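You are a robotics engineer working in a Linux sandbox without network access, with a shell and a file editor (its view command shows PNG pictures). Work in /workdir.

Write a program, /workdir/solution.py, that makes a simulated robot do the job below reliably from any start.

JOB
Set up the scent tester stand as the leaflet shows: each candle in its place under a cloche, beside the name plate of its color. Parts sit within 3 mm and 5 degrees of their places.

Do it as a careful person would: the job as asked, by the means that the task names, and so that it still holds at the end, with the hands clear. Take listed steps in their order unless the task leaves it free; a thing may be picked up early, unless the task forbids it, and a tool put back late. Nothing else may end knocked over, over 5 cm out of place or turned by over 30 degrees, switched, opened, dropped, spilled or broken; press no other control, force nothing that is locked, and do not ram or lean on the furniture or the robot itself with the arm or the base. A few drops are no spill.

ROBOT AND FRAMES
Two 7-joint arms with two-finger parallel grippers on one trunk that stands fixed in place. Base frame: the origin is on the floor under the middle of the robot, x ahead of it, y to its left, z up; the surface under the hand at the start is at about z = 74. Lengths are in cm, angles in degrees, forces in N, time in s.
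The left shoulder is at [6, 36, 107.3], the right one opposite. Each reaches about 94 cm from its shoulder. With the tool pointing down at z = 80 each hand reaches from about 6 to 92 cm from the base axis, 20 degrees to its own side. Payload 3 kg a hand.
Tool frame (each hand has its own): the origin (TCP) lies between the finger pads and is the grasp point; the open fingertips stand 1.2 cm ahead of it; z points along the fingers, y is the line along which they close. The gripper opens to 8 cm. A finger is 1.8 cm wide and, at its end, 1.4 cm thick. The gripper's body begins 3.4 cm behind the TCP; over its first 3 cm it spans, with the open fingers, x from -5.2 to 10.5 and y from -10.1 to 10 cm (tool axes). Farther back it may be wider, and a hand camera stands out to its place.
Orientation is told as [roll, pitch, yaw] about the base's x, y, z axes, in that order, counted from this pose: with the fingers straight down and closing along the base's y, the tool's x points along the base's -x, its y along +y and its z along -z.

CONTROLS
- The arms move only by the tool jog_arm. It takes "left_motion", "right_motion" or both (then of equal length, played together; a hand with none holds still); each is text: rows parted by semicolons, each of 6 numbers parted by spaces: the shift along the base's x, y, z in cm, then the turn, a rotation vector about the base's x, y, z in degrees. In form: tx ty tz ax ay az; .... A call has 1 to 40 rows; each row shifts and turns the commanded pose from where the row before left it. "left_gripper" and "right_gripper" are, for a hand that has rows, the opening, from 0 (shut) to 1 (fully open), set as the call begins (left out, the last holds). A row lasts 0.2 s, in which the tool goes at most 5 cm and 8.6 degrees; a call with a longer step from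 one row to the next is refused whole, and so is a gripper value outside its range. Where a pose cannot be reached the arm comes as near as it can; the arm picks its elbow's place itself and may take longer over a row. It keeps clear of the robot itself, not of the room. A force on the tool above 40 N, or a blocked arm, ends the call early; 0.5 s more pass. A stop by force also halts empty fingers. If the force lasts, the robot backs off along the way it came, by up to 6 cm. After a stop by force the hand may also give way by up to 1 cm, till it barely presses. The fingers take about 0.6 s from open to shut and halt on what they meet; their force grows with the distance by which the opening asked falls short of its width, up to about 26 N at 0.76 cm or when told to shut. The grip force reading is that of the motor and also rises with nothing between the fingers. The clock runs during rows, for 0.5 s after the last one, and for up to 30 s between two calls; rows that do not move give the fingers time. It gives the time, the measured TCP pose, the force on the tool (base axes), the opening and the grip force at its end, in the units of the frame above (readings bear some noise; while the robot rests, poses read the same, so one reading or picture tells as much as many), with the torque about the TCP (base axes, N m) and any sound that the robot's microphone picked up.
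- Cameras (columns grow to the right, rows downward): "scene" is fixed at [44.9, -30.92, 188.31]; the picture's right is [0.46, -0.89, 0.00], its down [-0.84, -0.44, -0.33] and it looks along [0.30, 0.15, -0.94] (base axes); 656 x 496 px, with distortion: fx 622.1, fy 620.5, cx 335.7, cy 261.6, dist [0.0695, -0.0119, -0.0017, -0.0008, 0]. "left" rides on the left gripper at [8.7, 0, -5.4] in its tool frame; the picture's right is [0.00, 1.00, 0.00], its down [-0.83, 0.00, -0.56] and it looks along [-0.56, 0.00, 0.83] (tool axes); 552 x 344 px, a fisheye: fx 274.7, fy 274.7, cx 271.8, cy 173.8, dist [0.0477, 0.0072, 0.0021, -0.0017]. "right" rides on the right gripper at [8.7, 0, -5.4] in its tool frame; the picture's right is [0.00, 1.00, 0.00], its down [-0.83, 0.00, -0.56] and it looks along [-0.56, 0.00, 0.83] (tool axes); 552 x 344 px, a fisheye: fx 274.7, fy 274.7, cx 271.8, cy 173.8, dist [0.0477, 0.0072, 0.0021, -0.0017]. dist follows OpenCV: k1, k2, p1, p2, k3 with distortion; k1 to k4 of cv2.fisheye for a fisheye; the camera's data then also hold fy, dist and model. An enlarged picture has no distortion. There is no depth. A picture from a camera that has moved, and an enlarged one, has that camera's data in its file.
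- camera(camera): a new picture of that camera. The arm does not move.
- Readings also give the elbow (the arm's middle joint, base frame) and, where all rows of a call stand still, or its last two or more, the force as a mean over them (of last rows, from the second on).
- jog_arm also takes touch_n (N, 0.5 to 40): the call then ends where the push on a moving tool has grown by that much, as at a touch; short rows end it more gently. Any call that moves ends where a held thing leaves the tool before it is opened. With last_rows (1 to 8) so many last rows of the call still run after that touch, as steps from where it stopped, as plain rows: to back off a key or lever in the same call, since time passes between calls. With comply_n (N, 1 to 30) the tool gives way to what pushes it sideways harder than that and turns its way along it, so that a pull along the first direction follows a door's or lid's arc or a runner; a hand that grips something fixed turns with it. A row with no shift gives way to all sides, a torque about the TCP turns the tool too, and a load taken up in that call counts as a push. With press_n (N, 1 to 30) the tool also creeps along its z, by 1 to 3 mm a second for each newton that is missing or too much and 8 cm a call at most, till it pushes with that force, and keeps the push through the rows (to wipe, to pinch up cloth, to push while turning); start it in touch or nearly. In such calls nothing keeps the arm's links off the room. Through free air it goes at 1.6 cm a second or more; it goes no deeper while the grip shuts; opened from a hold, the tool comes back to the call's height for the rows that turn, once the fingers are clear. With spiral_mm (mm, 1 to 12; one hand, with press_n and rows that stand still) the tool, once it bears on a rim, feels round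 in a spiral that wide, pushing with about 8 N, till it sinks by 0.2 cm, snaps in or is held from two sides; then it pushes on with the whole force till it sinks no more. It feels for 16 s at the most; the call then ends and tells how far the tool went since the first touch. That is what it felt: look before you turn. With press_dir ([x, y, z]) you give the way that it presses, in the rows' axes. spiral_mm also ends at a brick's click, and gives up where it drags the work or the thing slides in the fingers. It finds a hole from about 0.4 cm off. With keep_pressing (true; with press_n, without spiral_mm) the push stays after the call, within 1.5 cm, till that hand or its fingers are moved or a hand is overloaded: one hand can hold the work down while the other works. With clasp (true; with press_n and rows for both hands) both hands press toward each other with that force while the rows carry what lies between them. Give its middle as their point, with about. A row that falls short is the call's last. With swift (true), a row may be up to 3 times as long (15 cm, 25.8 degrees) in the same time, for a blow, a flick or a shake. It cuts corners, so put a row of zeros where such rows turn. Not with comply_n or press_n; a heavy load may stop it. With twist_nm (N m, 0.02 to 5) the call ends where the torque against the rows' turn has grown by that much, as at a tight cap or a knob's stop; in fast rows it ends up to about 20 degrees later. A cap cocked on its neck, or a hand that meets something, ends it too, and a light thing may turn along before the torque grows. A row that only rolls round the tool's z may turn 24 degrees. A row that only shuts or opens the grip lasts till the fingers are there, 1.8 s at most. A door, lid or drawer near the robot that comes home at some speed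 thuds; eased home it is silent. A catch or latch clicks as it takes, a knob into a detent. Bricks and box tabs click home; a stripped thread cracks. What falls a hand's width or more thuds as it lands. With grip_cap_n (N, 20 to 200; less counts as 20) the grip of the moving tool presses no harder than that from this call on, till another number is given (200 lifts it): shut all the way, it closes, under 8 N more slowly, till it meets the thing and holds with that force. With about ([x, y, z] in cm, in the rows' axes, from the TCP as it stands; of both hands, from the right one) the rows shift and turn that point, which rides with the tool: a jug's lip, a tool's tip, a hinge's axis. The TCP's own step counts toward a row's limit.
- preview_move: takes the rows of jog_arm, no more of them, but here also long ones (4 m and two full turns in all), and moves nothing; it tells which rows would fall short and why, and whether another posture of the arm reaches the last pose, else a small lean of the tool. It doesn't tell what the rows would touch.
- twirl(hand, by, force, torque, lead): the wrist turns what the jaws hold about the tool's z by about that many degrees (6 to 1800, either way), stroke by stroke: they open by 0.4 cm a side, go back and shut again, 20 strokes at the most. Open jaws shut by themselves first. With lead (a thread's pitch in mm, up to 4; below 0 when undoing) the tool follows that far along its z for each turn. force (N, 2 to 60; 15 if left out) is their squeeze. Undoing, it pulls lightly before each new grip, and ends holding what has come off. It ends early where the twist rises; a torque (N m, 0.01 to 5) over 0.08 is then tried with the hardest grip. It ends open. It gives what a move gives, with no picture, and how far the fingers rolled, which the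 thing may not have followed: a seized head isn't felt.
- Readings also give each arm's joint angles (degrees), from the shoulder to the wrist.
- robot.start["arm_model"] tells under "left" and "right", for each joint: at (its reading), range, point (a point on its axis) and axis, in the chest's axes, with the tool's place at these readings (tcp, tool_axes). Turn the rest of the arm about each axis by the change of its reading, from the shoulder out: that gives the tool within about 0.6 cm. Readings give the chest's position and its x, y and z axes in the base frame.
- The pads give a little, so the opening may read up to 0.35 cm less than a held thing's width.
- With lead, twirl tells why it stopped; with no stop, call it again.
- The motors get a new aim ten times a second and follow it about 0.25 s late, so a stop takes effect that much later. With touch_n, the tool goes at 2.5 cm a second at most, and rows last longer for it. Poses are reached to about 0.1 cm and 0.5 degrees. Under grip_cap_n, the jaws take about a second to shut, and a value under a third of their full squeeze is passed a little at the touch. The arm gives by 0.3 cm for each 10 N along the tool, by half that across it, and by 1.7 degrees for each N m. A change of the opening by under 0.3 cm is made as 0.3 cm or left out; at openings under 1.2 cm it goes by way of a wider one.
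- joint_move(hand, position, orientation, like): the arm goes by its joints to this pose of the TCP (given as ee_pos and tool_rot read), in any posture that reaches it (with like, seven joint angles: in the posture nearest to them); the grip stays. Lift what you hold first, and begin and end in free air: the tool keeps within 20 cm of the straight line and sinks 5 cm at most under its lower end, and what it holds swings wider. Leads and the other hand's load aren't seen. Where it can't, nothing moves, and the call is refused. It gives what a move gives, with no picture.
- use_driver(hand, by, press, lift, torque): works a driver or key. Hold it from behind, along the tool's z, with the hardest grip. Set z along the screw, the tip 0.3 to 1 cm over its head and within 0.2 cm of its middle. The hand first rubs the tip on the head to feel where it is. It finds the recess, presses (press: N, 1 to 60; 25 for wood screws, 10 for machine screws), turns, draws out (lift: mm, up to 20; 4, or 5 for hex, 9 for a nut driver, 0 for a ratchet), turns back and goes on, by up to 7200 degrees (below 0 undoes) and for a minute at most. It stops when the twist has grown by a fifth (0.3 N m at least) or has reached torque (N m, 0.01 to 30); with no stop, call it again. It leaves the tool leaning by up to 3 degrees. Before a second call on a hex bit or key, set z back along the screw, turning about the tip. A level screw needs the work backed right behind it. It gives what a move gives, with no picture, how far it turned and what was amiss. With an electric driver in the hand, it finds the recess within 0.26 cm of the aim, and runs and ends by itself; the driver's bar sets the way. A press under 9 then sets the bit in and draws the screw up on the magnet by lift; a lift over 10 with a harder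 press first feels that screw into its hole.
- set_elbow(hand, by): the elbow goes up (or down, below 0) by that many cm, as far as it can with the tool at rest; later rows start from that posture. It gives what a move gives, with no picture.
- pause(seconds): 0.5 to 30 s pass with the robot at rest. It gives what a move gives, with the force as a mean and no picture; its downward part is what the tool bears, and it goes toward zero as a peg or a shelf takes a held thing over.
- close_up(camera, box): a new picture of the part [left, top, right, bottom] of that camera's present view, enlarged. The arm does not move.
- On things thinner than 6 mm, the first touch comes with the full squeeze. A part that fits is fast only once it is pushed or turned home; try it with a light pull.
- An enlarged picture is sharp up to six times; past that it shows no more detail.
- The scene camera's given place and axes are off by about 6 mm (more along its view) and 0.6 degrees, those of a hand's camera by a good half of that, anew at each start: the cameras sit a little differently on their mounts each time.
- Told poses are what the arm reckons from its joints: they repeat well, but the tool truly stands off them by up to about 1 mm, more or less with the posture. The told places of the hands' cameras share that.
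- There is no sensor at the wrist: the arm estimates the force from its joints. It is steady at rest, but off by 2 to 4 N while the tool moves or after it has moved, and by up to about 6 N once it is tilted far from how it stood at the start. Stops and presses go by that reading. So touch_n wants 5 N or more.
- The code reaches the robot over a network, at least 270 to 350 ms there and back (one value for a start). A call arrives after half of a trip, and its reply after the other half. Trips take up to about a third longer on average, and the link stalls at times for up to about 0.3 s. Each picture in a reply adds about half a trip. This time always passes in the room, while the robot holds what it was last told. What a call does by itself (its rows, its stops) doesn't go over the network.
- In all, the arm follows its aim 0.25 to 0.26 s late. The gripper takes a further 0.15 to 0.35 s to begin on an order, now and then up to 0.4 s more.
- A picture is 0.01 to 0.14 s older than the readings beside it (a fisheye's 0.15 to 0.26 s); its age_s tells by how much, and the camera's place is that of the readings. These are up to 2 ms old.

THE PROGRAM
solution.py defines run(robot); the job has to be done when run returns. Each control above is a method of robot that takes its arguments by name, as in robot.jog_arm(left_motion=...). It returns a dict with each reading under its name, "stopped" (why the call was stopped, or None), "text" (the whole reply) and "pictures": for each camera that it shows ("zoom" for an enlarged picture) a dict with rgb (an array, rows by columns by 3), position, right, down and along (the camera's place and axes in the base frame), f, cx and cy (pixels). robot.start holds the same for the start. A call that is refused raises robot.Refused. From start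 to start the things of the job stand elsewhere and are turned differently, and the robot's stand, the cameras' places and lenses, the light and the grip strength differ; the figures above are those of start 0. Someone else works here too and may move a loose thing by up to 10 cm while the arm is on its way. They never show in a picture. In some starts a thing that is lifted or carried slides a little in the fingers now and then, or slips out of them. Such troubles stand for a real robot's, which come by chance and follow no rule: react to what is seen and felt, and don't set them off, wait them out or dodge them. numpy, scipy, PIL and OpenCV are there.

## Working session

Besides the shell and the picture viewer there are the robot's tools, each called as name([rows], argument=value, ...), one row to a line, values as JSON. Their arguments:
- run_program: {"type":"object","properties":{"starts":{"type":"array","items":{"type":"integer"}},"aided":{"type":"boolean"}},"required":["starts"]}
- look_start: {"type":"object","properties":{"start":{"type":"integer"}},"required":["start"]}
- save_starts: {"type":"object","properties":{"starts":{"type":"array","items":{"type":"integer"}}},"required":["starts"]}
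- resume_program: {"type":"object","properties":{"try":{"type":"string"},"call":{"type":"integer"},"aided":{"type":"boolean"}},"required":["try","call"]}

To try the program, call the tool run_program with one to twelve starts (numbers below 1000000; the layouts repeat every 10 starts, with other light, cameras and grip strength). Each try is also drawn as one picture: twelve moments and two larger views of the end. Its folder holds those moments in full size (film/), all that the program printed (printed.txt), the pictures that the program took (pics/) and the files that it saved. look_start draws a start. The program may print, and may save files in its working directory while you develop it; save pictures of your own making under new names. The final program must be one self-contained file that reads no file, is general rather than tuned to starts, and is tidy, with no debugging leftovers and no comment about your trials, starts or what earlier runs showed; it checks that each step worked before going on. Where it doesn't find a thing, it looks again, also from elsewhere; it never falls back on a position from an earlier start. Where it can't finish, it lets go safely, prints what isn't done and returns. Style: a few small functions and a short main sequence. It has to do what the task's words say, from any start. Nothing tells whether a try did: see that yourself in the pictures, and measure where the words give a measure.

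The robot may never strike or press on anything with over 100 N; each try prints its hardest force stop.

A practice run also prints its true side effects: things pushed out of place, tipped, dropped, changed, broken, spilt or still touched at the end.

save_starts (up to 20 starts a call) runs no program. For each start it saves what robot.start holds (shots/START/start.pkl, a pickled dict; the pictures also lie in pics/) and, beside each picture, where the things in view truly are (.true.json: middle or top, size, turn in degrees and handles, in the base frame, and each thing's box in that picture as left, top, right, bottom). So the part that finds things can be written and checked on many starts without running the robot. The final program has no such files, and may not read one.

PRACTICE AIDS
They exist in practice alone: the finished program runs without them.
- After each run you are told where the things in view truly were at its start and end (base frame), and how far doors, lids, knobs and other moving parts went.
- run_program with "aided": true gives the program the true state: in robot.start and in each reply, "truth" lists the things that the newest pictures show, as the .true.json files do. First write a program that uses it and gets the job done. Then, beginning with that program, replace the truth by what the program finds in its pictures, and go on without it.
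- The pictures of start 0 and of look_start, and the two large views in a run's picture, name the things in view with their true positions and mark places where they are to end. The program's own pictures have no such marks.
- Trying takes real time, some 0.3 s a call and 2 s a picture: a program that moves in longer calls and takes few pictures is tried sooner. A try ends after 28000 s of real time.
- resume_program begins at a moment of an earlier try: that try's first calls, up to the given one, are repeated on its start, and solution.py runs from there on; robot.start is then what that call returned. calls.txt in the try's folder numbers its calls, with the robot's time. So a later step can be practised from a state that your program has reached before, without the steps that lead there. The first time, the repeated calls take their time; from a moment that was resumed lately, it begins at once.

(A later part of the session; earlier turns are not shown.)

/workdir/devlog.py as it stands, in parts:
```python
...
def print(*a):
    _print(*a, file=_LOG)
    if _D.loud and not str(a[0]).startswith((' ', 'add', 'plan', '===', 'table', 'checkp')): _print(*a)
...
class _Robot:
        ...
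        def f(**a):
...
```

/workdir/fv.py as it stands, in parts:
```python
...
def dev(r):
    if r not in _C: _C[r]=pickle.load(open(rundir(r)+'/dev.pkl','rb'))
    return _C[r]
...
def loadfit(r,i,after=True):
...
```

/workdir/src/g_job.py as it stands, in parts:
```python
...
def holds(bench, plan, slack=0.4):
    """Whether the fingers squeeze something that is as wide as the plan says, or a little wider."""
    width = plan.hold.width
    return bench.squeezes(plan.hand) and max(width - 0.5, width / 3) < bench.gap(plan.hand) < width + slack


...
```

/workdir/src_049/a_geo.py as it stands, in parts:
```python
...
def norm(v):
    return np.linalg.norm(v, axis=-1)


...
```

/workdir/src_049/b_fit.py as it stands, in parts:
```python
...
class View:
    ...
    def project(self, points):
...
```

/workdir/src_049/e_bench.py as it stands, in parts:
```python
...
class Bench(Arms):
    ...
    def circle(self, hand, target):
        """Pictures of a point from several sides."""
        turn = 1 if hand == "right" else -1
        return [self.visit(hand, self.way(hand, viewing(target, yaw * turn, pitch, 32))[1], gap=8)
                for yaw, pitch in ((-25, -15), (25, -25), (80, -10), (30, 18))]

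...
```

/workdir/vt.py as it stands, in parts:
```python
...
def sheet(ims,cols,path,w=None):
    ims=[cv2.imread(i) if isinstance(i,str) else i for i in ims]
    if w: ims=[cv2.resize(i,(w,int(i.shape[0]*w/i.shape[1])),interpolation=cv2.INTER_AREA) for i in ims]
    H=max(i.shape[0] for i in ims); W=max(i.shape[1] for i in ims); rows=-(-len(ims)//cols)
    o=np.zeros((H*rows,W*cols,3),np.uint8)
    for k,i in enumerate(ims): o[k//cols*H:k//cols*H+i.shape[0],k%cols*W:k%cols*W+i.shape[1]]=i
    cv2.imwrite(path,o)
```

View /workdir/runs/049_start288/film.png

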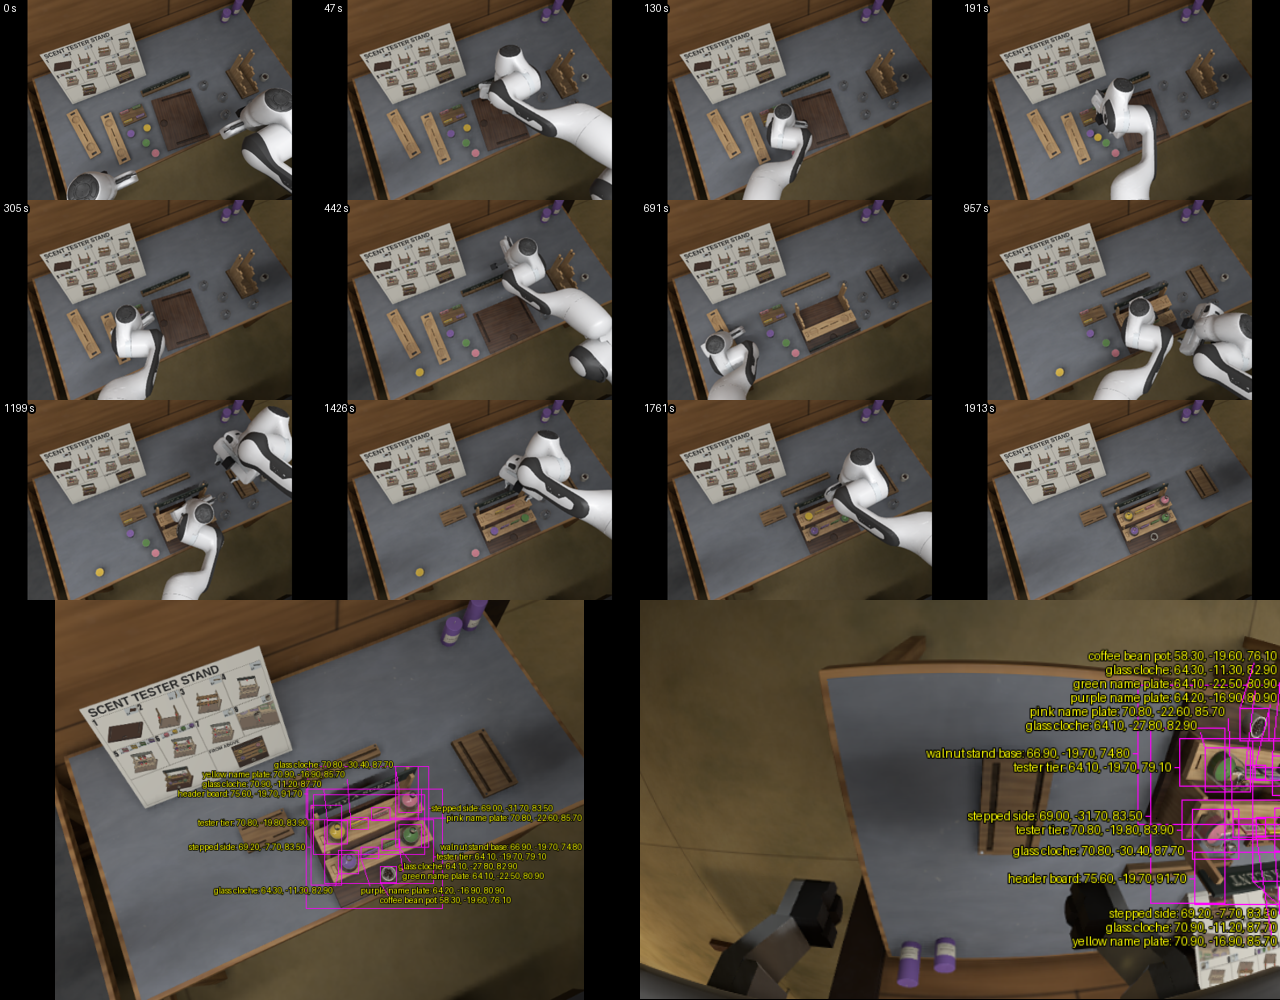

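```bash
cd /workdir && sed -n '/=== step 19/,$p' runs/049_start288/log.txt | grep -E 'measure|look|STOP|SOUND|step' | cut -c1-200; cat fv.py; ls runs/049_start288/pics | tail -8; ls runs/049_start288/film
```

```text
=== step 19 install cloche call 593 t=1690 cpu=247
  #601 f238 measure cloche at [ 71.17 -43.29  77.92  -0.15  -0.18 -46.2 ] moved [-0.17  0.09  0.05 -0.09  0.41  0.  ] sh 0.63 gap 1.45
  #605 f239 measure cloche at [ 70.66 -28.36  89.39  -0.7   -0.04  -0.26] moved [ 0.07 -0.1   0.07 -0.65  0.04 -0.06] sh 0.72 0.37 0.73 gap 1.45 dT=[ 6.55 -0.32  9.74] dyaw=0.0 tilt=0
  #608 f240 measure cloche at [ 70.67 -28.07  87.44   0.95  -0.3    5.48] moved [-0.07  0.04  0.03  0.84  0.22 -0.06] sh 0.70 0.56 0.70 gap 1.45 dT=[ 6.55 -0.12  7.79] dyaw=0.0 tilt=0
  #612 f241 measure cloche at [ 70.62 -28.03  84.41  -1.11   0.51   5.34] moved [-0.01 -0.01 -0.11 -0.91  0.53 -0.03] sh 0.76 0.60 0.69 gap 1.45 dT=[6.54 0.03 4.76] dyaw=0.0 tilt=0
  #616 f242 measure cloche at [ 70.71 -28.09  84.43   0.29   0.03 -90.4 ] moved [ 0.05 -0.    0.   -0.05 -0.01 -0.02] sh 0.68 0.49 0.62 gap 2.35 dT=[ 6.6  -0.1   4.78] dyaw=0.0 tilt=0
=== step 20 install cloche call 616 t=1752 cpu=249
  #624 f245 measure cloche at [ 61.19 -55.82  77.93  -0.36   0.45 -15.19] moved [-0.16  0.01  0.14 -0.27  0.75  0.01] sh 0.71 gap 1.48 dT=[-0.18 -0.   -0.12] dyaw=0.0 tilt=0
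  #628 f246 measure cloche at [ 70.85 -11.58  89.48   0.3   -0.43  -0.64] moved [ 0.15 -0.02  0.05  0.26 -0.19  0.05] sh 0.74 0.64 0.73 gap 1.48 dT=[-0.07  0.01 -0.07] dyaw=0.0 tilt=1
  #631 f247 measure cloche at [ 70.86 -11.43  87.42   0.17  -0.81   8.55] moved [-0.05 -0.03 -0.01  0.28 -0.04 -0.11] sh 0.70 0.54 0.68 gap 1.48 dT=[-0.08 -0.05 -0.03] dyaw=0.0 tilt=1
  #635 f248 measure cloche at [ 70.8  -11.6   84.41  -1.1   -0.31   8.66] moved [-0.01 -0.02 -0.05 -1.06 -0.06  0.01] sh 0.73 0.43 0.70 gap 1.48 dT=[-0.03 -0.04 -0.14] dyaw=0.0 tilt=0
  #639 f249 measure cloche at [ 70.93 -11.39  84.46   0.35   0.06 -90.76] moved [ 0.17  0.16 -0.01  0.01  0.01 -0.37] sh 0.65 0.45 0.63 gap 2.38 dT=[ 0.01 -0.19  0.01] dyaw=0.0 tilt=0
=== step 21 install cup call 639 t=1813 cpu=253
  #647 f251 measure cup at [ 72.04 -69.01  77.93  -0.5    0.29 -30.11] moved [-0.05  0.02 -0.04 -0.32  0.64 -0.02] sh 0.61 gap 3.57
  #652 f252 measure cup at [ 58.3  -19.68  77.98   0.42  -0.27  -0.8 ] moved [ 0.02 -0.01  0.1   0.53 -0.17  0.03] sh 0.73 0.66 0.78 gap 3.54
  #655 f253 measure cup at [ 58.34 -19.69  75.99  -0.13  -0.11   5.18] moved [-0.02 -0.02 -0.01  0.05 -0.14 -0.01] sh 0.74 0.65 0.70 gap 3.54
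   #657 STOP stopped in row 13 (right hand): the force on the tool changed by as much as was asked; the [58.3, -19.66, 77.05] [-0.2, -0.4, 1.1]
  #659 f254 measure cup at [ 58.34 -19.69  74.52   0.35  -0.43   5.72] moved [ 0.04  0.01 -0.03  0.51 -0.27  0.04] sh 0.75 0.62 0.79 gap 3.54
  #663 f255 measure cup at [ 58.24 -19.71  74.58   0.81  -0.53 -90.6 ] moved [-0.05  0.    0.09 -0.5  -0.69 -0.01] sh 0.81 0.67 0.76 gap 4.44
=== step 22 inspect ('plate', 'cloche') call 663 t=1879 cpu=257
  #674 f257 look green plate off [ 0.06 -0.03 -0.01 -0.76  0.2   0.05] sh 0.75 dT=[-0.04 -0.11 -0.1 ] dyaw=0.3 tilt=0
  #674 f258 look purple plate off [ 0.02 -0.04  0.01 -0.83  0.84  0.31] sh 0.80 dT=[-0.08 -0.09 -0.07] dyaw=0.6 tilt=0
  #674 f259 look pink plate off [-0.02  0.01  0.04 -0.09 -0.08  0.17] sh 0.75
  #674 f260 look yellow plate off [-0.04 -0.04  0.05 -0.48 -0.03 -0.13] sh 0.74 dT=[-0.08 -0.1  -0.02] dyaw=0.3 tilt=0
  #674 f261 look cloche off [-0.14  0.1  -0.04  0.13 -0.02 -0.03] sh 0.69 dT=[-0.04 -0.1  -0.08] dyaw=0.0 tilt=0
  #674 f262 look cloche off [-0.02  0.14  0.03  0.17 -0.42  0.01] sh 0.69 dT=[ 0.01 -0.1  -0.  ] dyaw=0.0 tilt=0
  #674 f263 look cloche off [ 0.01 -0.21  0.36  0.91 -0.85  0.04] sh 0.36 dT=[ 6.36 -0.3   5.1 ] dyaw=0.0 tilt=0
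  #674 f264 look cloche off [-0.2   0.03  0.01 -0.19 -0.18 -0.01] sh 0.68 dT=[ 0.03 -0.13  0.01] dyaw=0.0 tilt=0
"""fv.py RUN fitindex... : draws fits (after); library: loadfit(run,i)"""
from dv import *
def rundir(r): return sorted(glob.glob(f'/workdir/runs/{r}*'))[0]
_C={}
def dev(r):
    if r not in _C: _C[r]=pickle.load(open(rundir(r)+'/dev.pkl','rb'))
    return _C[r]
def unl(p): return Part(p[0],p[2].copy(),p[1],Shape(p[3]) if p[3] is not None else None)
def picfile(r,call):
    calls=[int(l.split()[0]) for l in open(rundir(r)+'/calls.txt') if l.split()[0].isdigit() and l.split()[-1] in ('camera','close_up')]
    fs=sorted(glob.glob(rundir(r)+'/pics/*.png'),key=lambda f:int(f.split('/')[-1].split('_')[0]))
    return fs[calls.index(call)-len(calls)]
def loadfit(r,i,after=True):
    f=dev(r)['fits'][i]; V=[]
    for k,(h,lens,T,scr) in enumerate(f['views']):
        fn=picfile(r,lens['call'])
        v=View(h,dict(lens,rgb=cv2.imread(fn)[:,:,::-1].copy()),screens=[unl(p) for p in scr]); v.T=(f['vafter'][k] if after else T).copy(); V.append(v)
    P=[unl(p) for p in f['parts']]
    if after:
        for p,T in zip(P,f['after']): p.T=T.copy()
    fr=[([P[j] if t=='p' else V[j] for t,j in x[0]],*x[1:]) for x in f['freedoms']]
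    return fr,P,V,[unl(p) for p in f['others']],f['reach']
def crop(v,P,O,size=520,margin=25,gain=1.4):
    px=v.project(P[0].points()); H,W=v.image.shape[:2]
    lo=np.clip(px.min(0)-margin,0,[W-40,H-40]).astype(int); hi=np.clip(px.max(0)+margin,lo+40,[W,H]).astype(int)
    k=max(1,int(size*1.0/max(hi-lo)+.5)); im=draw(v,P,O,k,gain,[*lo,*hi]); s=size/max(im.shape[:2])
    im=cv2.resize(im,None,fx=s,fy=s,interpolation=cv2.INTER_AREA); out=np.zeros((size,size,3),np.uint8); out[:im.shape[0],:im.shape[1]]=im[:size,:size]; return out
if __name__=='__main__':
    ims=[]
    for i in sys.argv[2:]:
        fr,P,V,O,_=loadfit(sys.argv[1],int(i))
        ims+=[crop(v,P,O) for v in V]
    vt.sheet(ims,min(len(ims),3 if len(ims)!=4 else 2),'/workdir/tmp/a.png')
725_zoom.json
725_zoom.png
731_right.json
731_right.png
732_zoom.json
732_zoom.png
734_scene.json
734_scene.png
00_0s.png
01_47s.png
02_130s.png
03_191s.png
04_305s.png
05_442s.png
06_691s.png
07_957s.png
08_1199s.png
09_1426s.png
10_1761s.png
11_1913s.png
```

```bash
cd /workdir && python -c "
import cv2,glob,numpy as np
d='runs/049_start288/pics/'
fs=sorted(glob.glob(d+'*.png'),key=lambda f:int(f.split('/')[-1].split('_')[0]))
print([f.split('/')[-1] for f in fs[-22:]])
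ims=[cv2.imread(d+n) for n in ('725_zoom.png','732_zoom.png')]
ims=[cv2.resize(i,None,fx=700/i.shape[1],fy=700/i.shape[1]) for i in ims]
h=max(i.shape[0] for i in ims)
cv2.imwrite('tmp/a.png',np.clip(np.hstack([np.pad(i,((0,h-i.shape[0]),(0,0),(0,0))) for i in ims])*1.5,0,255))
"
```

```text
['685_zoom.png', '687_right.png', '688_zoom.png', '691_right.png', '692_zoom.png', '695_right.png', '696_zoom.png', '699_right.png', '704_right.png', '709_right.png', '710_zoom.png', '712_right.png', '713_zoom.png', '716_right.png', '717_zoom.png', '720_right.png', '721_zoom.png', '724_left.png', '725_zoom.png', '731_right.png', '732_zoom.png', '734_scene.png'][ WARN:0@0.067] global loadsave.cpp:1063 imwrite_ Unsupported depth image for selected encoder is fallbacked to CV_8U.
```

View /workdir/tmp/a.png

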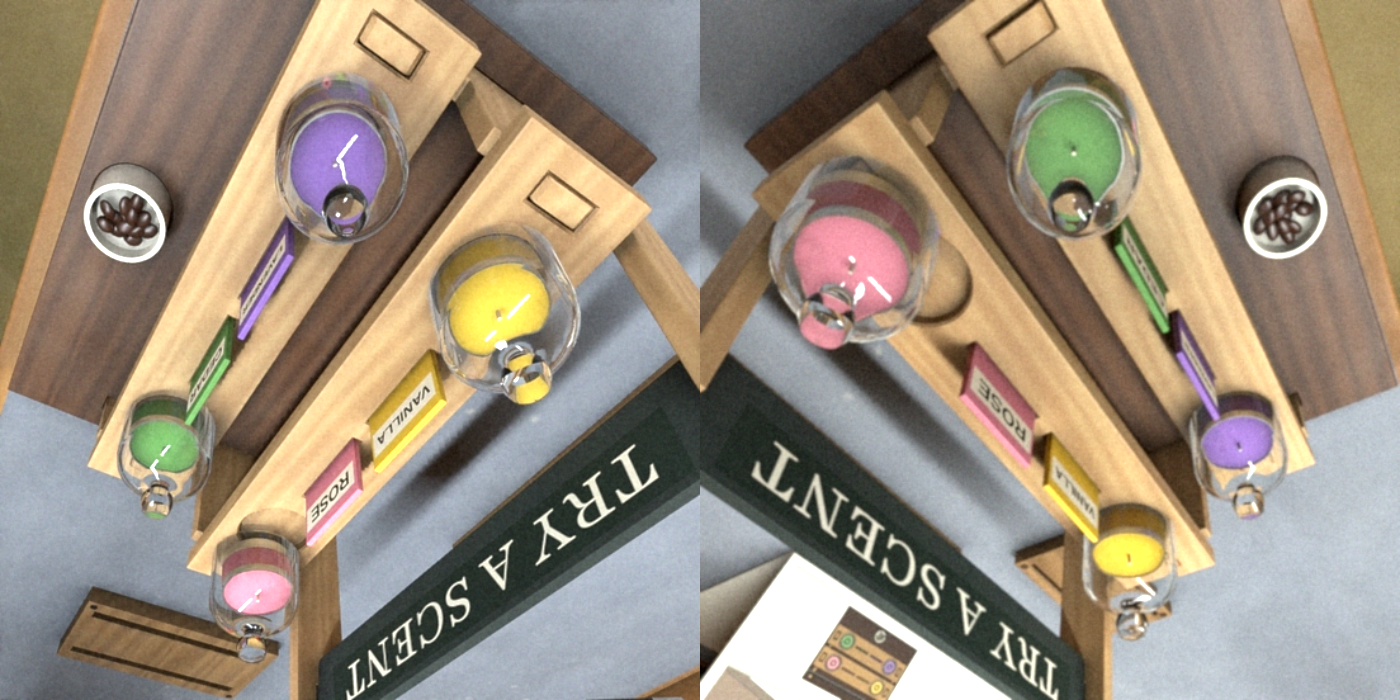

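```bash
cd /workdir && cat > t35.py <<'E'
from fv import *
r='049_start288'
D=dev(r)
seat=np.array([70.7,-28.1,86.5])
ims=[]
for i in range(242,257):
    fr,P,V,O,_=loadfit(r,i)
    for v in V:
        px=v.project(seat[None])[0]
        if not v.holds(px[None],-30)[0]: continue
        s=norm(v.project(seat[None]+[0,0,0])[0]-v.project(seat[None]+[0,5,0])[0]); s=max(s,norm(px-v.project(seat[None]+[5,0,0])[0]))*1.3
        im=cv2.getRectSubPix(v.image,(int(2*s),int(2*s)),tuple(map(float,px)))
        im=np.clip(cv2.resize(im,(260,260))*1.5,0,255).astype(np.uint8)
        cv2.putText(im,f"f{i} #{v.lens['call']} {v.hand[0]}",(3,16),0,.55,(255,255,0),2); cv2.circle(im,(130,130),3,(0,255,255),-1)
        ims.append(im)
vt.sheet(ims[:20],5,'/workdir/tmp/a.png'); print(len(ims))
E
python t35.py; sed -n '612,640p' runs/049_start288/calls.txt | cut -c1-100 | tr '\n' ';'
```

```text
13
612 1744.0 s close_up;613 1747.4 s jog_arm;614 1751.6 s jog_arm;615 1752.0 s camera;616 1752.6 s close_up;617 1761.0 s jog_arm;618 1764.8 s jog_arm;619 1765.2 s camera;620 1768.3 s jog_arm;621 1772.2 s jog_arm;622 1773.9 s jog_arm;623 1776.8 s jog_arm;624 1777.2 s camera;625 1786.5 s jog_arm;626 1792.9 s jog_arm;627 1793.3 s camera;628 1793.9 s close_up;629 1796.8 s jog_arm;630 1797.1 s camera;631 1797.8 s close_up;632 1799.4 s jog_arm;633 1805.1 s jog_arm;634 1805.5 s camera;635 1806.2 s close_up;636 1809.1 s jog_arm;637 1813.4 s jog_arm;638 1813.8 s camera;639 1814.4 s close_up;640 1822.9 s jog_arm;
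```

View /workdir/tmp/a.png

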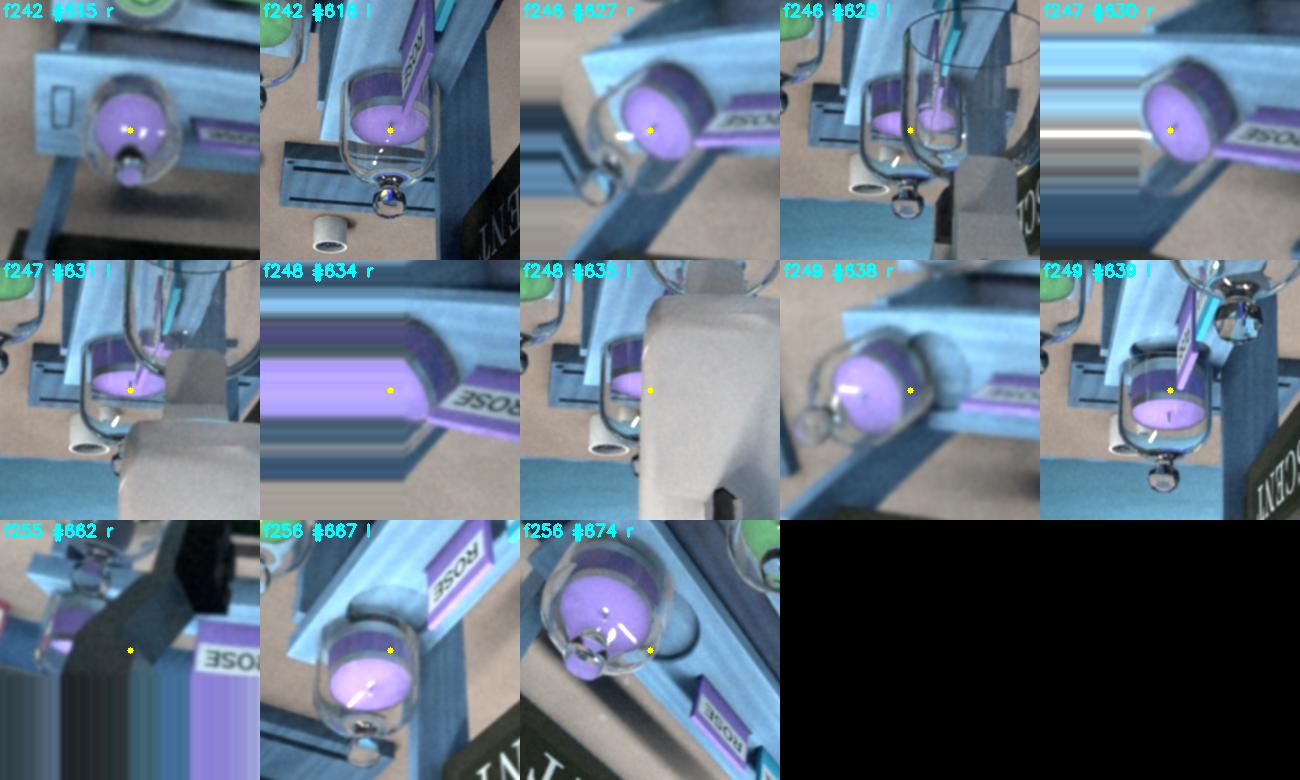

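```bash
cd /workdir; for s in 284 288; do echo "## $s"; sed -n '/=== step 9/,/does not go home/p' runs/049_start$s/log.txt | grep -E 'measure|STOP|jog|view' | cut -c1-215 | head -22; done
```

```text
## 284
    #240 jog l [79.25, 5.38, 77.54] F [1.8, -0.2, 1.4] gap 2.0 0.0
    #241 jog l [79.26, 5.38, 77.56] F [1.8, -0.3, 1.4] gap 0.31 29.4
  #243 f115 measure purple plate at [ 79.19   5.24  78.56  -0.08  -0.24 -90.  ] moved [-0.06 -0.12  0.06 -0.14  0.08  0.2 ] sh 0.82 gap 0.31 dT=[-0.11 -0.25  0.06] dyaw=-0.0 tilt=0
  view purple plate right eye [-15. -26.  16.] [ 54. -28.  97.  -0. -40.  60.]
  #247 f116 measure purple plate at [ 64.3  -11.12  82.12   0.11   0.29 -90.92] moved [ 0.03  0.26 -0.09  0.43 -0.1   0.08] sh 0.83 0.65 0.77 gap 0.31 dT=[-0.11  0.07 -0.08] dyaw=0.1 tilt=0
    #248 jog l [64.19, -11.45, 83.14] F [1.3, -0.1, 2.4] gap 0.31 16.7
  #250 f117 measure purple plate at [ 64.2  -11.15  80.07   0.21   0.93 -90.85] moved [ 0.01  0.15 -0.07  0.64 -0.11 -0.02] sh 0.84 0.65 0.81 gap 0.31 dT=[-0.01  0.12 -0.13] dyaw=0.2 tilt=0
    #251 jog l [64.08, -11.68, 83.15] F [1.7, -0.6, 1.2] gap 0.31 17.3
  #253 f118 measure purple plate at [ 64.08 -11.49  80.12  -0.06  -0.38 -90.98] moved [ 0.01 -0.05  0.04 -0.22 -0.03 -0.03] sh 0.83 0.60 0.80 gap 0.31 dT=[-0.02  0.12 -0.08] dyaw=0.0 tilt=1
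    #255 jog l [64.26, -11.52, 82.42] F [1.0, 0.1, 3.0] gap 0.31 17.5
   #255 STOP stopped in row 9 (left hand): the force on the tool changed by as much as was asked; the c [64.26, -11.52, 82.42] [1.0, 0.1, 3.0]
  #257 f119 measure purple plate at [ 64.26 -11.34  79.37   0.34   0.33 -90.96] moved [-0.02 -0.04 -0.02  0.11 -0.    0.02] sh 0.88 0.60 0.80 gap 0.31 dT=[-0.05  0.05 -0.13] dyaw=0.0 tilt=0
   #258 STOP stopped in row 2 (left hand): it sank and bears again, or is held from two sides; the comm [64.02, -11.46, 81.85] [1.1, -0.9, 2.9]
  #260 f120 measure purple plate at [ 64.31 -10.8   78.52   0.33   0.94 -91.07] moved [ 0.05  0.53 -0.85  0.61  0.   -0.11] sh 0.79 0.62 0.74 gap 0.31 dT=[ 0.3   0.57 -0.38] dyaw=-0.1 tilt=0
  #263 f121 measure purple plate at [ 64.33 -10.77  79.74   0.23   0.63 -91.02] moved [-0.01  0.04  0.02 -0.2   0.1   0.04] sh 0.73 0.61 0.78 gap 0.31 dT=[ 0.23  0.61 -0.36] dyaw=-0.0 tilt=0
    #264 jog l [63.69, -12.05, 83.47] F [1.1, 0.9, 0.4] gap 0.31 17.4
  #266 f122 measure purple plate at [ 63.97 -11.4   80.2    0.15  -0.19 -91.02] moved [-0.   -0.02  0.04 -0.42  0.09  0.01] sh 0.83 0.66 0.81 gap 0.31 dT=[ 0.27  0.6  -0.3 ] dyaw=-0.0 tilt=0
    #268 jog l [63.75, -12.09, 82.63] F [1.2, -0.6, 1.5] gap 0.31 17.8
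   #268 STOP stopped in row 7 (left hand): the force on the tool changed by as much as was asked; the c [63.75, -12.09, 82.63] [1.2, -0.6, 1.5]
  #270 f123 measure purple plate at [ 64.03 -11.45  79.35   0.15   0.31 -90.54] moved [ 0.01 -0.04 -0.01 -0.    0.   -0.02] sh 0.83 0.60 0.73 gap 0.31 dT=[ 0.23  0.54 -0.35] dyaw=0.5 tilt=0
  #273 f124 measure purple plate at [ 64.   -11.17  79.28   0.28   1.57 -90.53] moved [-0.03  0.28 -0.07  1.26 -0.14  0.  ] sh 0.70 0.61 0.79 gap 0.31 dT=[ 0.39  0.77 -0.42] dyaw=1.5 tilt=0
  #276 f125 measure purple plate at [ 63.75 -11.3   80.01   0.03   0.68 -90.59] moved [-0.07 -0.15  0.04 -0.88  0.16 -0.05] sh 0.70 0.63 0.80 gap 0.31 dT=[ 0.34  0.68 -0.39] dyaw=1.4 tilt=0
## 288
    #277 jog l [79.25, 0.38, 78.28] F [-2.3, 1.2, 0.0] gap 2.0 0.1
    #278 jog l [79.26, 0.37, 78.29] F [-2.3, 1.1, 0.1] gap 0.26 20.9
  #280 f133 measure purple plate at [ 79.3    0.11  78.49   0.13   0.34 -89.63] moved [ 0.02 -0.3   0.05  0.14 -0.23  0.1 ] sh 0.74 gap 0.26 dT=[-0.   -0.4  -0.11] dyaw=-0.6 tilt=1
  view purple plate right eye [-19. -16.  23.] [ 53. -27. 102.   0. -25.  40.]
  #284 f134 measure purple plate at [ 64.22 -16.7   82.56   0.23   7.47 -90.07] moved [ 0.02  0.38  0.07  0.64 -0.19  0.06] sh 0.83 0.68 0.77 gap 0.26 dT=[ 0.01 -0.06 -0.06] dyaw=-0.1 tilt=7
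    #285 jog l [64.12, -17.4, 84.13] F [-1.3, 0.6, 0.6] gap 0.26 20.8
  #287 f135 measure purple plate at [ 64.14 -16.89  80.4    0.41   7.41 -90.12] moved [ 0.01  0.01 -0.03 -0.06 -0.17 -0.07] sh 0.81 0.69 0.75 gap 0.26 dT=[ 0.02 -0.04 -0.02] dyaw=-0.1 tilt=7
    #289 jog l [64.17, -17.38, 83.32] F [-0.8, 0.8, -0.2] gap 0.26 20.9
   #289 STOP stopped in row 9 (left hand): the force on the tool changed by as much as was asked; the c [64.17, -17.38, 83.32] [-0.8, 0.8, -0.2]
  #291 f136 measure purple plate at [ 64.17 -16.94  79.61   0.43   6.28 -90.61] moved [-0.02 -0.04  0.03 -0.63 -0.02 -0.09] sh 0.81 0.65 0.75 gap 0.26 dT=[-0.04 -0.06 -0.1 ] dyaw=-0.6 tilt=6
   #292 STOP stopped in row 2 (left hand): it sank and bears again, or is held from two sides; the comm [64.09, -17.31, 82.74] [-1.3, 1.0, -0.4]
  #294 f137 measure purple plate at [ 64.12 -17.03  79.49   0.34   3.44 -90.46] moved [-0.05 -0.08 -0.12 -2.84  0.12  0.16] sh 0.70 0.57 0.73 gap 0.26 dT=[ 0.01 -0.05  0.39] dyaw=-0.5 tilt=6
  #297 f138 measure purple plate at [ 64.15 -16.87  80.29   0.4    6.47 -90.43] moved [-0.02  0.18 -0.48  3.13  0.02  0.  ] sh 0.79 0.66 0.76 gap 0.26 dT=[ 0.04  0.01 -0.02] dyaw=-0.4 tilt=6
    #298 jog l [64.1, -17.41, 84.08] F [-0.9, 1.4, -1.2] gap 0.26 20.8
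  #300 f139 measure purple plate at [ 64.12 -16.95  80.41   0.66   7.12 -90.5 ] moved [-0.02 -0.04  0.06  0.15 -0.07 -0.14] sh 0.82 0.70 0.76 gap 0.26 dT=[-0.01  0.   -0.  ] dyaw=-0.5 tilt=6
    #302 jog l [64.13, -17.38, 83.29] F [-1.8, 1.9, -0.8] gap 0.26 20.4
   #302 STOP stopped in row 9 (left hand): the force on the tool changed by as much as was asked; the c [64.13, -17.38, 83.29] [-1.8, 1.9, -0.8]
  #304 f140 measure purple plate at [ 64.13 -16.96  79.59   0.52   6.17 -90.31] moved [-0.01 -0.01 -0.03 -0.55  0.04 -0.17] sh 0.81 0.67 0.78 gap 0.26 dT=[ 0.01 -0.08 -0.02] dyaw=-0.3 tilt=6
   #305 STOP stopped in row 2 (left hand): it sank and bears again, or is held from two sides; the comm [64.02, -17.49, 82.77] [-1.9, 1.7, -0.1]
  #307 f141 measure purple plate at [ 64.08 -17.16  79.52   0.5    4.04 -90.28] moved [-0.05 -0.2  -0.07 -2.14  0.03  0.03] sh 0.71 0.51 0.75 gap 0.26 dT=[ 0.06 -0.01  0.42] dyaw=-0.3 tilt=5
  #310 f142 measure purple plate at [ 64.08 -17.08  80.36   0.45   6.05 -90.35] moved [-0.04  0.1  -0.46  2.12  0.04 -0.07] sh 0.81 0.65 0.74 gap 0.26 dT=[-0.04  0.01 -0.05] dyaw=-0.4 tilt=5
    #311 jog l [64.0, -17.36, 84.06] F [-2.1, 0.5, -1.6] gap 0.26 21.1
```

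```bash
cd /workdir && cat st.py; cat t33.py | head -40; cat dv.py | head -30; sed -n '/#444 STOP/,/#545/p' runs/049_start285/log.txt | grep -vE '^plan cl| q [lr] ' | cut -c1-230 | head -30
```

```text
"""library: state(run,k) -> bench with the parts of checkpoint k; why(b,part,T)"""
from fv import *
def state(r,k=-1):
    s=dev(r)['ck'][k]; b=Bench(type('R',(),{'start':pickle.load(open('/workdir/shots/0/start.pkl','rb'))}))
    b.parts=[Part(kd,T.copy(),c) for kd,c,T in s['parts']]; b.stand=[b.parts[j] for j in s['stand']]; b.table=s['table']; return b
def why(b,part,T,hands=HANDS,holds=None,pitches=(0,10,-10,18,-18,25,-25,30,35),without=()):
    others=b.around(part,*without)+[Part(part.kind,T)]; S=Solids(others); own=[p for p in others for _ in p.shape.solids]
    for hand,hold,pitch in product(hands,holds or HOLDS[part.kind],pitches):
        height = hold.tips + 1.2 * np.cos(np.radians(pitch)) + 0.9 * abs(np.sin(np.radians(pitch)))
        grip, gap = aimed((hold.x, hold.y, height), hold.yaw, pitch), max(hold.width + 0.8, 2); res=[]
        for turn in turns(part):
            P0=T@turn@grip
            if not reaches(hand,P0,.1): continue
            w=[]
            for i,P in enumerate([above(P0,d) for d in (0,1.5,4,8,12)]):
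                B=arm_balls(hand,drawn_in(hand,P),gap); D=S.distances(B[:,:3])-B[:,3]; k,j=np.unravel_index(D.argmin(),D.shape)
                w.append((round(float(D.min()),2),own[k].name,i,apply(inv(P),B[j,:3]).round(1).tolist(),round(float(bearing(P0)[5]))))
            res.append(min(w))
        if res: print(hand,hold.yaw,hold.tips,pitch,sorted(res)[::-1][:2])
from t30 import *
for s,c in [(272,'yellow'),(274,'pink'),(275,'pink'),(276,'green'),(278,'green'),(280,'purple'),(273,'yellow'),(277,'purple')]:
    b,p=case(s,c); t=time.time()
    for o in [o for o in b.parts if o.round and o not in b.stand and Solids([p]).distance(o.points()).min()<3]: b.parts.remove(o)
    r=plan_push(b,p); print(s,c,apply(p.T,[0,0,2]).round(1),r and (r[0],bearing(r[1]).round(1),r[2][:3,3].round(1)),round(time.time()-t,1))
"""dev helpers"""
import pickle, json, glob, time, sys
import numpy as np, cv2
for f in sorted(glob.glob('/workdir/src/*.py')): exec(compile(open(f).read(),f,'exec'),globals())
import vt
np.set_printoptions(precision=3,suppress=True,linewidth=160)
def draw(view,parts,others=(),k=2,gain=1.5,box=None):
    im=np.clip(cv2.resize(view.lens['rgb'][:,:,::-1],None,fx=k,fy=k,interpolation=cv2.INTER_CUBIC)*float(gain),0,255).astype(np.uint8)
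    S=Solids([*parts,*others,*view.screens])
    for p in parts:
        pc=outline(p,view.T[:3,3])
        if not len(pc): continue
        pc=pc[~S.hide(view.T[:3,3],pc.mean(1))]
        pc=np.stack([pc[:,0]*.8+pc[:,1]*.2,pc[:,0]*.2+pc[:,1]*.8],1)
        for a,b in np.clip((view.project(pc)+.5)*k-.5,-9999,9999):
            cv2.line(im,tuple((a*16).astype(int)),tuple((b*16).astype(int)),(255,255,0),1,cv2.LINE_AA,4)
    if box: im=im[box[1]*k:box[3]*k,box[0]*k:box[2]*k]
    return im
def truth(n): return json.load(open(glob.glob(f'/workdir/shots/{n%10}/pics/*scene.true.json')[0]))
def tp(T): return np.r_[T[:3,3],Rotation.from_matrix(T[:3,:3]).as_euler('xyz',degrees=True)]
def ortho(v,T,O,U,V,ur,vr,s=60,gain=1.5,step=1):
    u=np.arange(ur[0],ur[1],1/s); w=np.arange(vr[1],vr[0],-1/s)
    P=apply(T,np.array(O,float)+u[None,:,None]*np.array(U,float)+w[:,None,None]*np.array(V,float))
    m=v.project(P).astype(np.float32)
    im=cv2.remap(v.lens['rgb'][:,:,::-1].copy(),m[...,0],m[...,1],cv2.INTER_CUBIC)
    im=np.clip(im*float(gain),0,255).astype(np.uint8)
    for a in np.arange(np.ceil(ur[0]),ur[1],step):
        x=int(round((a-ur[0])*s)); cv2.putText(im,f'{a:g}',(x-5,12),0,0.4,(0,255,255),1)
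        for b in np.arange(np.ceil(vr[0]),vr[1],step):
            y=int(round((vr[1]-b)*s)); cv2.drawMarker(im,(x,y),(255,255,0),cv2.MARKER_CROSS,4,1)
   #444 STOP stopped in row 1 (right hand): the held thing left the tool; the commanded pose is now the [63.94, -28.86, 84.27] [0.3, -1.2, -2.7]
Trying again: the right hand was stopped on its way.
  #454 UNWIND right [83.4, -15.9, -86.3, 147.5, -9.9, 18.1, -31.1] -> [-31.0, 5.7, 0.1, 109.9, -0.3, 64.6, -30.9]
  #486 f202 refit cloche at [ 85.24 -37.37  73.9   -0.01   0.07 -90.31] moved [-0.16 -0.06 -0.16] sh 0.55 dT=[  8.24 -10.67   1.15] dyaw=0.0 tilt=118
  #486 FOUND cloche [  79.69  -25.85   77.52 -118.08    0.77  107.67] [0.07, 0.26, 0.1, 0.22, 0.31, 0.49, 0.18, 0.34, 0.5, 0.39, 0.34, 0.32, 0.5, 0.54, 0.52, 0.19, 0.31, 0.39, 0.38, 0.56] dT=[-0.04 -0.04 -0.01] dyaw=0.0 tilt=118
plan push ('right', array([ 72.31, -25.96,  75.3 ,   0.  , -30.  ,  77.67]), array([ 77.19, -27.03,  75.3 ]))
    #487 jog r [72.32, -25.96, 87.29] F [0.9, -2.1, 2.2] gap 0.0 20.5
  #488 f203 refit cloche at [  79.95  -25.62   77.46 -118.8     0.39  106.07] moved [ 0.26  0.23 -1.59] sh 0.69 dT=[ 0.21  0.28 -0.1 ] dyaw=0.0 tilt=118
      err True [ 0.26  0.23 -0.06  0.57 -0.58 -1.59]
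    #490 jog r [72.3, -25.94, 75.53] F [0.3, -1.8, 2.9] gap 0.0 20.2
   #490 STOP stopped in row 25 (right hand): the force on the tool changed by as much as was asked; the [72.3, -25.94, 75.53] [0.3, -1.8, 2.9]
    #491 jog r [77.18, -27.06, 75.6] F [0.3, -1.1, 1.8] gap 0.0 20.2
Trying again: there was no room to take the cloche.
  #505 FOUND base [ 66.85  -9.18  73.89   0.01  -0.04 -91.31] [0.67] dT=[-0.05  0.02 -0.11] dyaw=-0.3 tilt=0
  #542 FOUND cloche [  97.19   23.79   77.34 -120.41   -0.72  -55.25] [0.36, 0.06, 0.34, 0.25, 0.09, 0.37, 0.36, 0.4, 0.24, 0.51, 0.24, 0.39, 0.25, 0.29, 0.33, 0.36, 0.21, 0.47, 0.25, 0.38, 0.27, 0.18, 0.25, 0.52, 0.27, 0.59]
plan push []
Trying again: there was no room to take the cloche.
  #547 f231 refit cloche at [  96.8    23.71   77.43 -125.4    -0.96  -53.75] moved [-0.39 -0.07  1.42] sh 0.38
  #547 f232 refit cloche at [ 63.95 -28.84  73.93  -0.     0.07 -90.09] moved [0. 0. 0.] sh 0.00 dT=[ 2.95 12.15 -0.02] dyaw=0.0 tilt=0
  #547 f233 refit cloche at [64.19 -0.9  79.71 -0.1  -0.25 28.93] moved [0. 0. 0.] sh 0.00
  #547 f234 refit cloche at [  97.12   23.98   77.13 -126.62   -0.08  -52.39] moved [-0.07  0.2   2.82] sh 0.29
  #547 f235 refit cloche at [ 63.95 -28.84  73.93  -0.     0.07 -90.09] moved [0. 0. 0.] sh 0.00 dT=[ 2.95 12.15 -0.02] dyaw=0.0 tilt=0
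  #547 f236 refit cloche at [64.19 -0.9  79.71 -0.1  -0.25 28.93] moved [0. 0. 0.] sh 0.00
  #547 f237 refit cloche at [ 97.53  16.72  73.88  -0.01   0.01 -90.05] moved [-0.27 -0.28 -0.05] sh 0.21
  #547 f238 refit cloche at [  95.21   25.99   77.57 -116.93   -0.1  -156.88] moved [-0.01 -0.11  3.12] sh 0.44
  #547 f239 refit cloche at [  96.66   33.36   77.56 -116.83   -0.32  101.37] moved [-0.37  0.26  1.37] sh 0.23
  #570 FOUND cloche [  95.21   25.99   77.57 -116.93   -0.1  -156.88] [0.36, 0.26, 0.18, 0.28, 0.44, 0.32]
plan push []
Trying again: there was no room to take the cloche.
  #575 f246 refit cloche at [  94.92   26.01   77.71 -113.07   -0.33 -157.12] moved [-0.29  0.02 -0.23] sh 0.41
```

```bash
cd /workdir && cat t22.py; python t22.py 2>&1 | tail -50 | cut -c1-170
```

```text
"""all slips of natural runs: part, hold, and slides"""
import glob,re,sys,numpy as np
for r in sys.argv[1:]:
  for d in sorted(glob.glob('/workdir/runs/'+r+'*')):
    ev=[]; plan=''; n=0; part=''
    for l in open(d+'/log.txt'):
        l=re.sub(' +',' ',l).replace('[ ','[').replace(' ]',']').strip()
        m=re.match(r'plan (.*?) ->.*?(left|right) cost \S+ \((.*?)\) tool0 \[(.*?)\]',l)
        if m: part=m[1]; h=m[3].split(', '); plan=f'w{h[1]} t{h[4]}'; n=0
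        m=re.search(r'measure (.*) at \[(.*?)\] moved \[(.*?)\] sh (.*?) gap',l)
        if m:
            v=np.array(m[3].split(),float); n+=1
            if v[2]<-.4: ev.append(f'{part}({plan}) m{n} slid {v[2]:.1f}')
        if 'Trying' in l and ('not in the fingers' in l or 'not at the' in l): ev.append(f'{part}({plan}) OUT@m{n+1}')
        elif 'Trying' in l: ev.append('['+l[14:50]+']')
    print(d[-3:],'; '.join(ev))
```

```bash
cd /workdir && for s in 286 282 283; do echo "## $s"; sed -n '/=== step 2/,/=== step 3/p' runs/049_start$s/log.txt | grep -E 'measure|STOP|jog|refit|SOUND' | cut -c1-215 | head -9; done; cat t19.py
```

```text
## 286
  #89 f66 refit header at [ 90.93  -8.86  74.5   -0.01  -0.01 -90.29] moved [ 0.02  0.18 -0.17] sh 0.72 dT=[ 0.03  0.14 -0.1 ] dyaw=-0.3 tilt=0
  #89 f67 refit cup at [ 88.26 -31.91  73.96   0.02  -0.01 -89.68] moved [-0.26  0.38  0.11] sh 0.65
  #89 f68 refit cloche at [ 78.42 -36.53  73.94  -0.04   0.08 -88.45] moved [-0.02  0.19  0.09] sh 0.52 dT=[ 0.22 -9.03 -0.01] dyaw=0.0 tilt=0
  #89 f69 refit cloche at [ 78.05 -27.38  73.91   0.04   0.07 -89.76] moved [-0.09  0.11 -0.15] sh 0.53 dT=[-0.15  0.12 -0.04] dyaw=0.0 tilt=0
    #92 jog r [90.62, -21.01, 77.75] F [-12.4, -2.0, 6.3] gap 1.22 17.5
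    #93 jog r [89.17, -21.43, 81.97] F [-1.0, -0.4, 0.1] gap 0.09 0.1
   #93 STOP stopped in row 14 (right hand): the held thing left the tool; the commanded pose is now th [89.17, -21.43, 81.97] [-1.0, -0.4, 0.1]
  #100 f70 refit header at [ 89.84  -8.68  74.5   -0.01  -0.02 -90.18] moved [-1.09  0.18  0.11] sh 0.31 dT=[2.64 0.12 1.6 ] dyaw=-0.2 tilt=114
  #100 f71 refit header at [ 56.75  -9.23  75.52  -0.     0.01 -90.13] moved [0. 0. 0.] sh 0.00
## 282
  #61 f48 refit header at [ 90.97  -8.91  74.53  -0.04   0.01 -90.18] moved [-0.03  0.08 -0.07] sh 0.68 dT=[ 0.07  0.09 -0.07] dyaw=-0.2 tilt=0
  #61 f49 refit cloche at [ 86.52 -28.73  73.95   0.04   0.03 -90.46] moved [-0.03  0.07 -0.43] sh 0.54 dT=[0.02 0.16 0.  ] dyaw=0.0 tilt=0
    #64 jog r [90.67, -21.01, 77.74] F [-10.9, 0.5, 5.8] gap 1.26 16.8
    #65 jog r [90.15, -21.29, 80.65] F [6.8, -0.6, 0.8] gap 1.15 18.3
   #65 STOP stopped in row 14 (right hand): the force on the tool passed its limit at 48 N (the readin [90.15, -21.29, 80.65] [6.8, -0.6, 0.8]
  #74 f50 refit header at [ 90.93  -8.95  74.52  -0.03  -0.   -90.29] moved [-0.04 -0.03 -0.12] sh 0.82 dT=[ 0.03  0.05 -0.08] dyaw=-0.3 tilt=0
  #74 f51 refit header at [ 56.48  -9.29  75.54   0.02   0.01 -89.54] moved [0. 0. 0.] sh 0.00
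  #74 f52 refit header at [ 91.08  -8.96  74.49   2.16  -0.3  -90.51] moved [ 0.11 -0.05 -0.32] sh 0.85 dT=[ 0.09  0.05 -0.11] dyaw=-0.5 tilt=0
  #74 f53 refit header at [ 56.48  -9.29  75.54   0.02   0.01 -89.54] moved [0. 0. 0.] sh 0.00
## 283
  #48 f47 refit header at [ 90.97 -14.1   74.51  -0.01   0.02 -90.15] moved [ 0.02 -0.09 -0.04] sh 0.63 dT=[ 0.07 -0.1  -0.09] dyaw=-0.2 tilt=0
  #48 f48 refit cup at [ 92.42 -35.29  73.96   0.03  -0.02 -89.96] moved [-0.22  0.01 -0.06] sh 0.66
  #48 f49 refit cloche at [ 73.35 -37.09  73.92  -0.02   0.02 -89.28] moved [-0.14 -0.16  0.11] sh 0.57 dT=[ 7.25 -2.79 -0.03] dyaw=0.0 tilt=0
  #48 f50 refit cloche at [ 83.11 -35.68  73.95  -0.06   0.03 -90.56] moved [-0.02 -0.05  0.16] sh 0.62 dT=[ 0.02 -0.08 -0.  ] dyaw=0.0 tilt=0
    #51 jog r [90.63, -26.21, 77.69] F [-11.8, 0.8, 1.1] gap 1.06 19.1
    #52 jog r [90.65, -26.21, 77.69] F [-15.5, -0.7, 2.5] gap 1.06 18.0
    #53 jog r [90.68, -26.22, 77.71] F [-19.1, -0.1, 2.5] gap 1.08 19.5
    #54 jog r [90.8, -26.22, 77.74] F [-21.9, -2.7, 1.0] gap 1.18 21.4
    #55 jog r [89.46, -26.58, 81.93] F [-2.3, -0.9, -0.8] gap 0.61 23.7
import sys,glob,pickle
exec(open('dv.py').read().split('def ')[0])
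for d in sorted(sum((glob.glob(f'runs/{r}_*') for r in sys.argv[1:]),[])):
    F=pickle.load(open(d+'/dev.pkl','rb'))['fits']
    for f in F:
        if f['parts'][0][0]=='header' and len(f['freedoms'][0])==3 and len(f['views'])==1 and f['parts'][0][2][2,3]>78 and f['parts'][0][2][0,3]>85:
            tool=f['freedoms'][0][2]; H=f['after'][0]; G=inv(H)@tool
            print(d[5:], 'tcp in header',G[:3,3].round(2),'roll',round(np.degrees(np.arctan2(G[0,2],-G[2,2])),1), round(f['share'][0],2)); break
```

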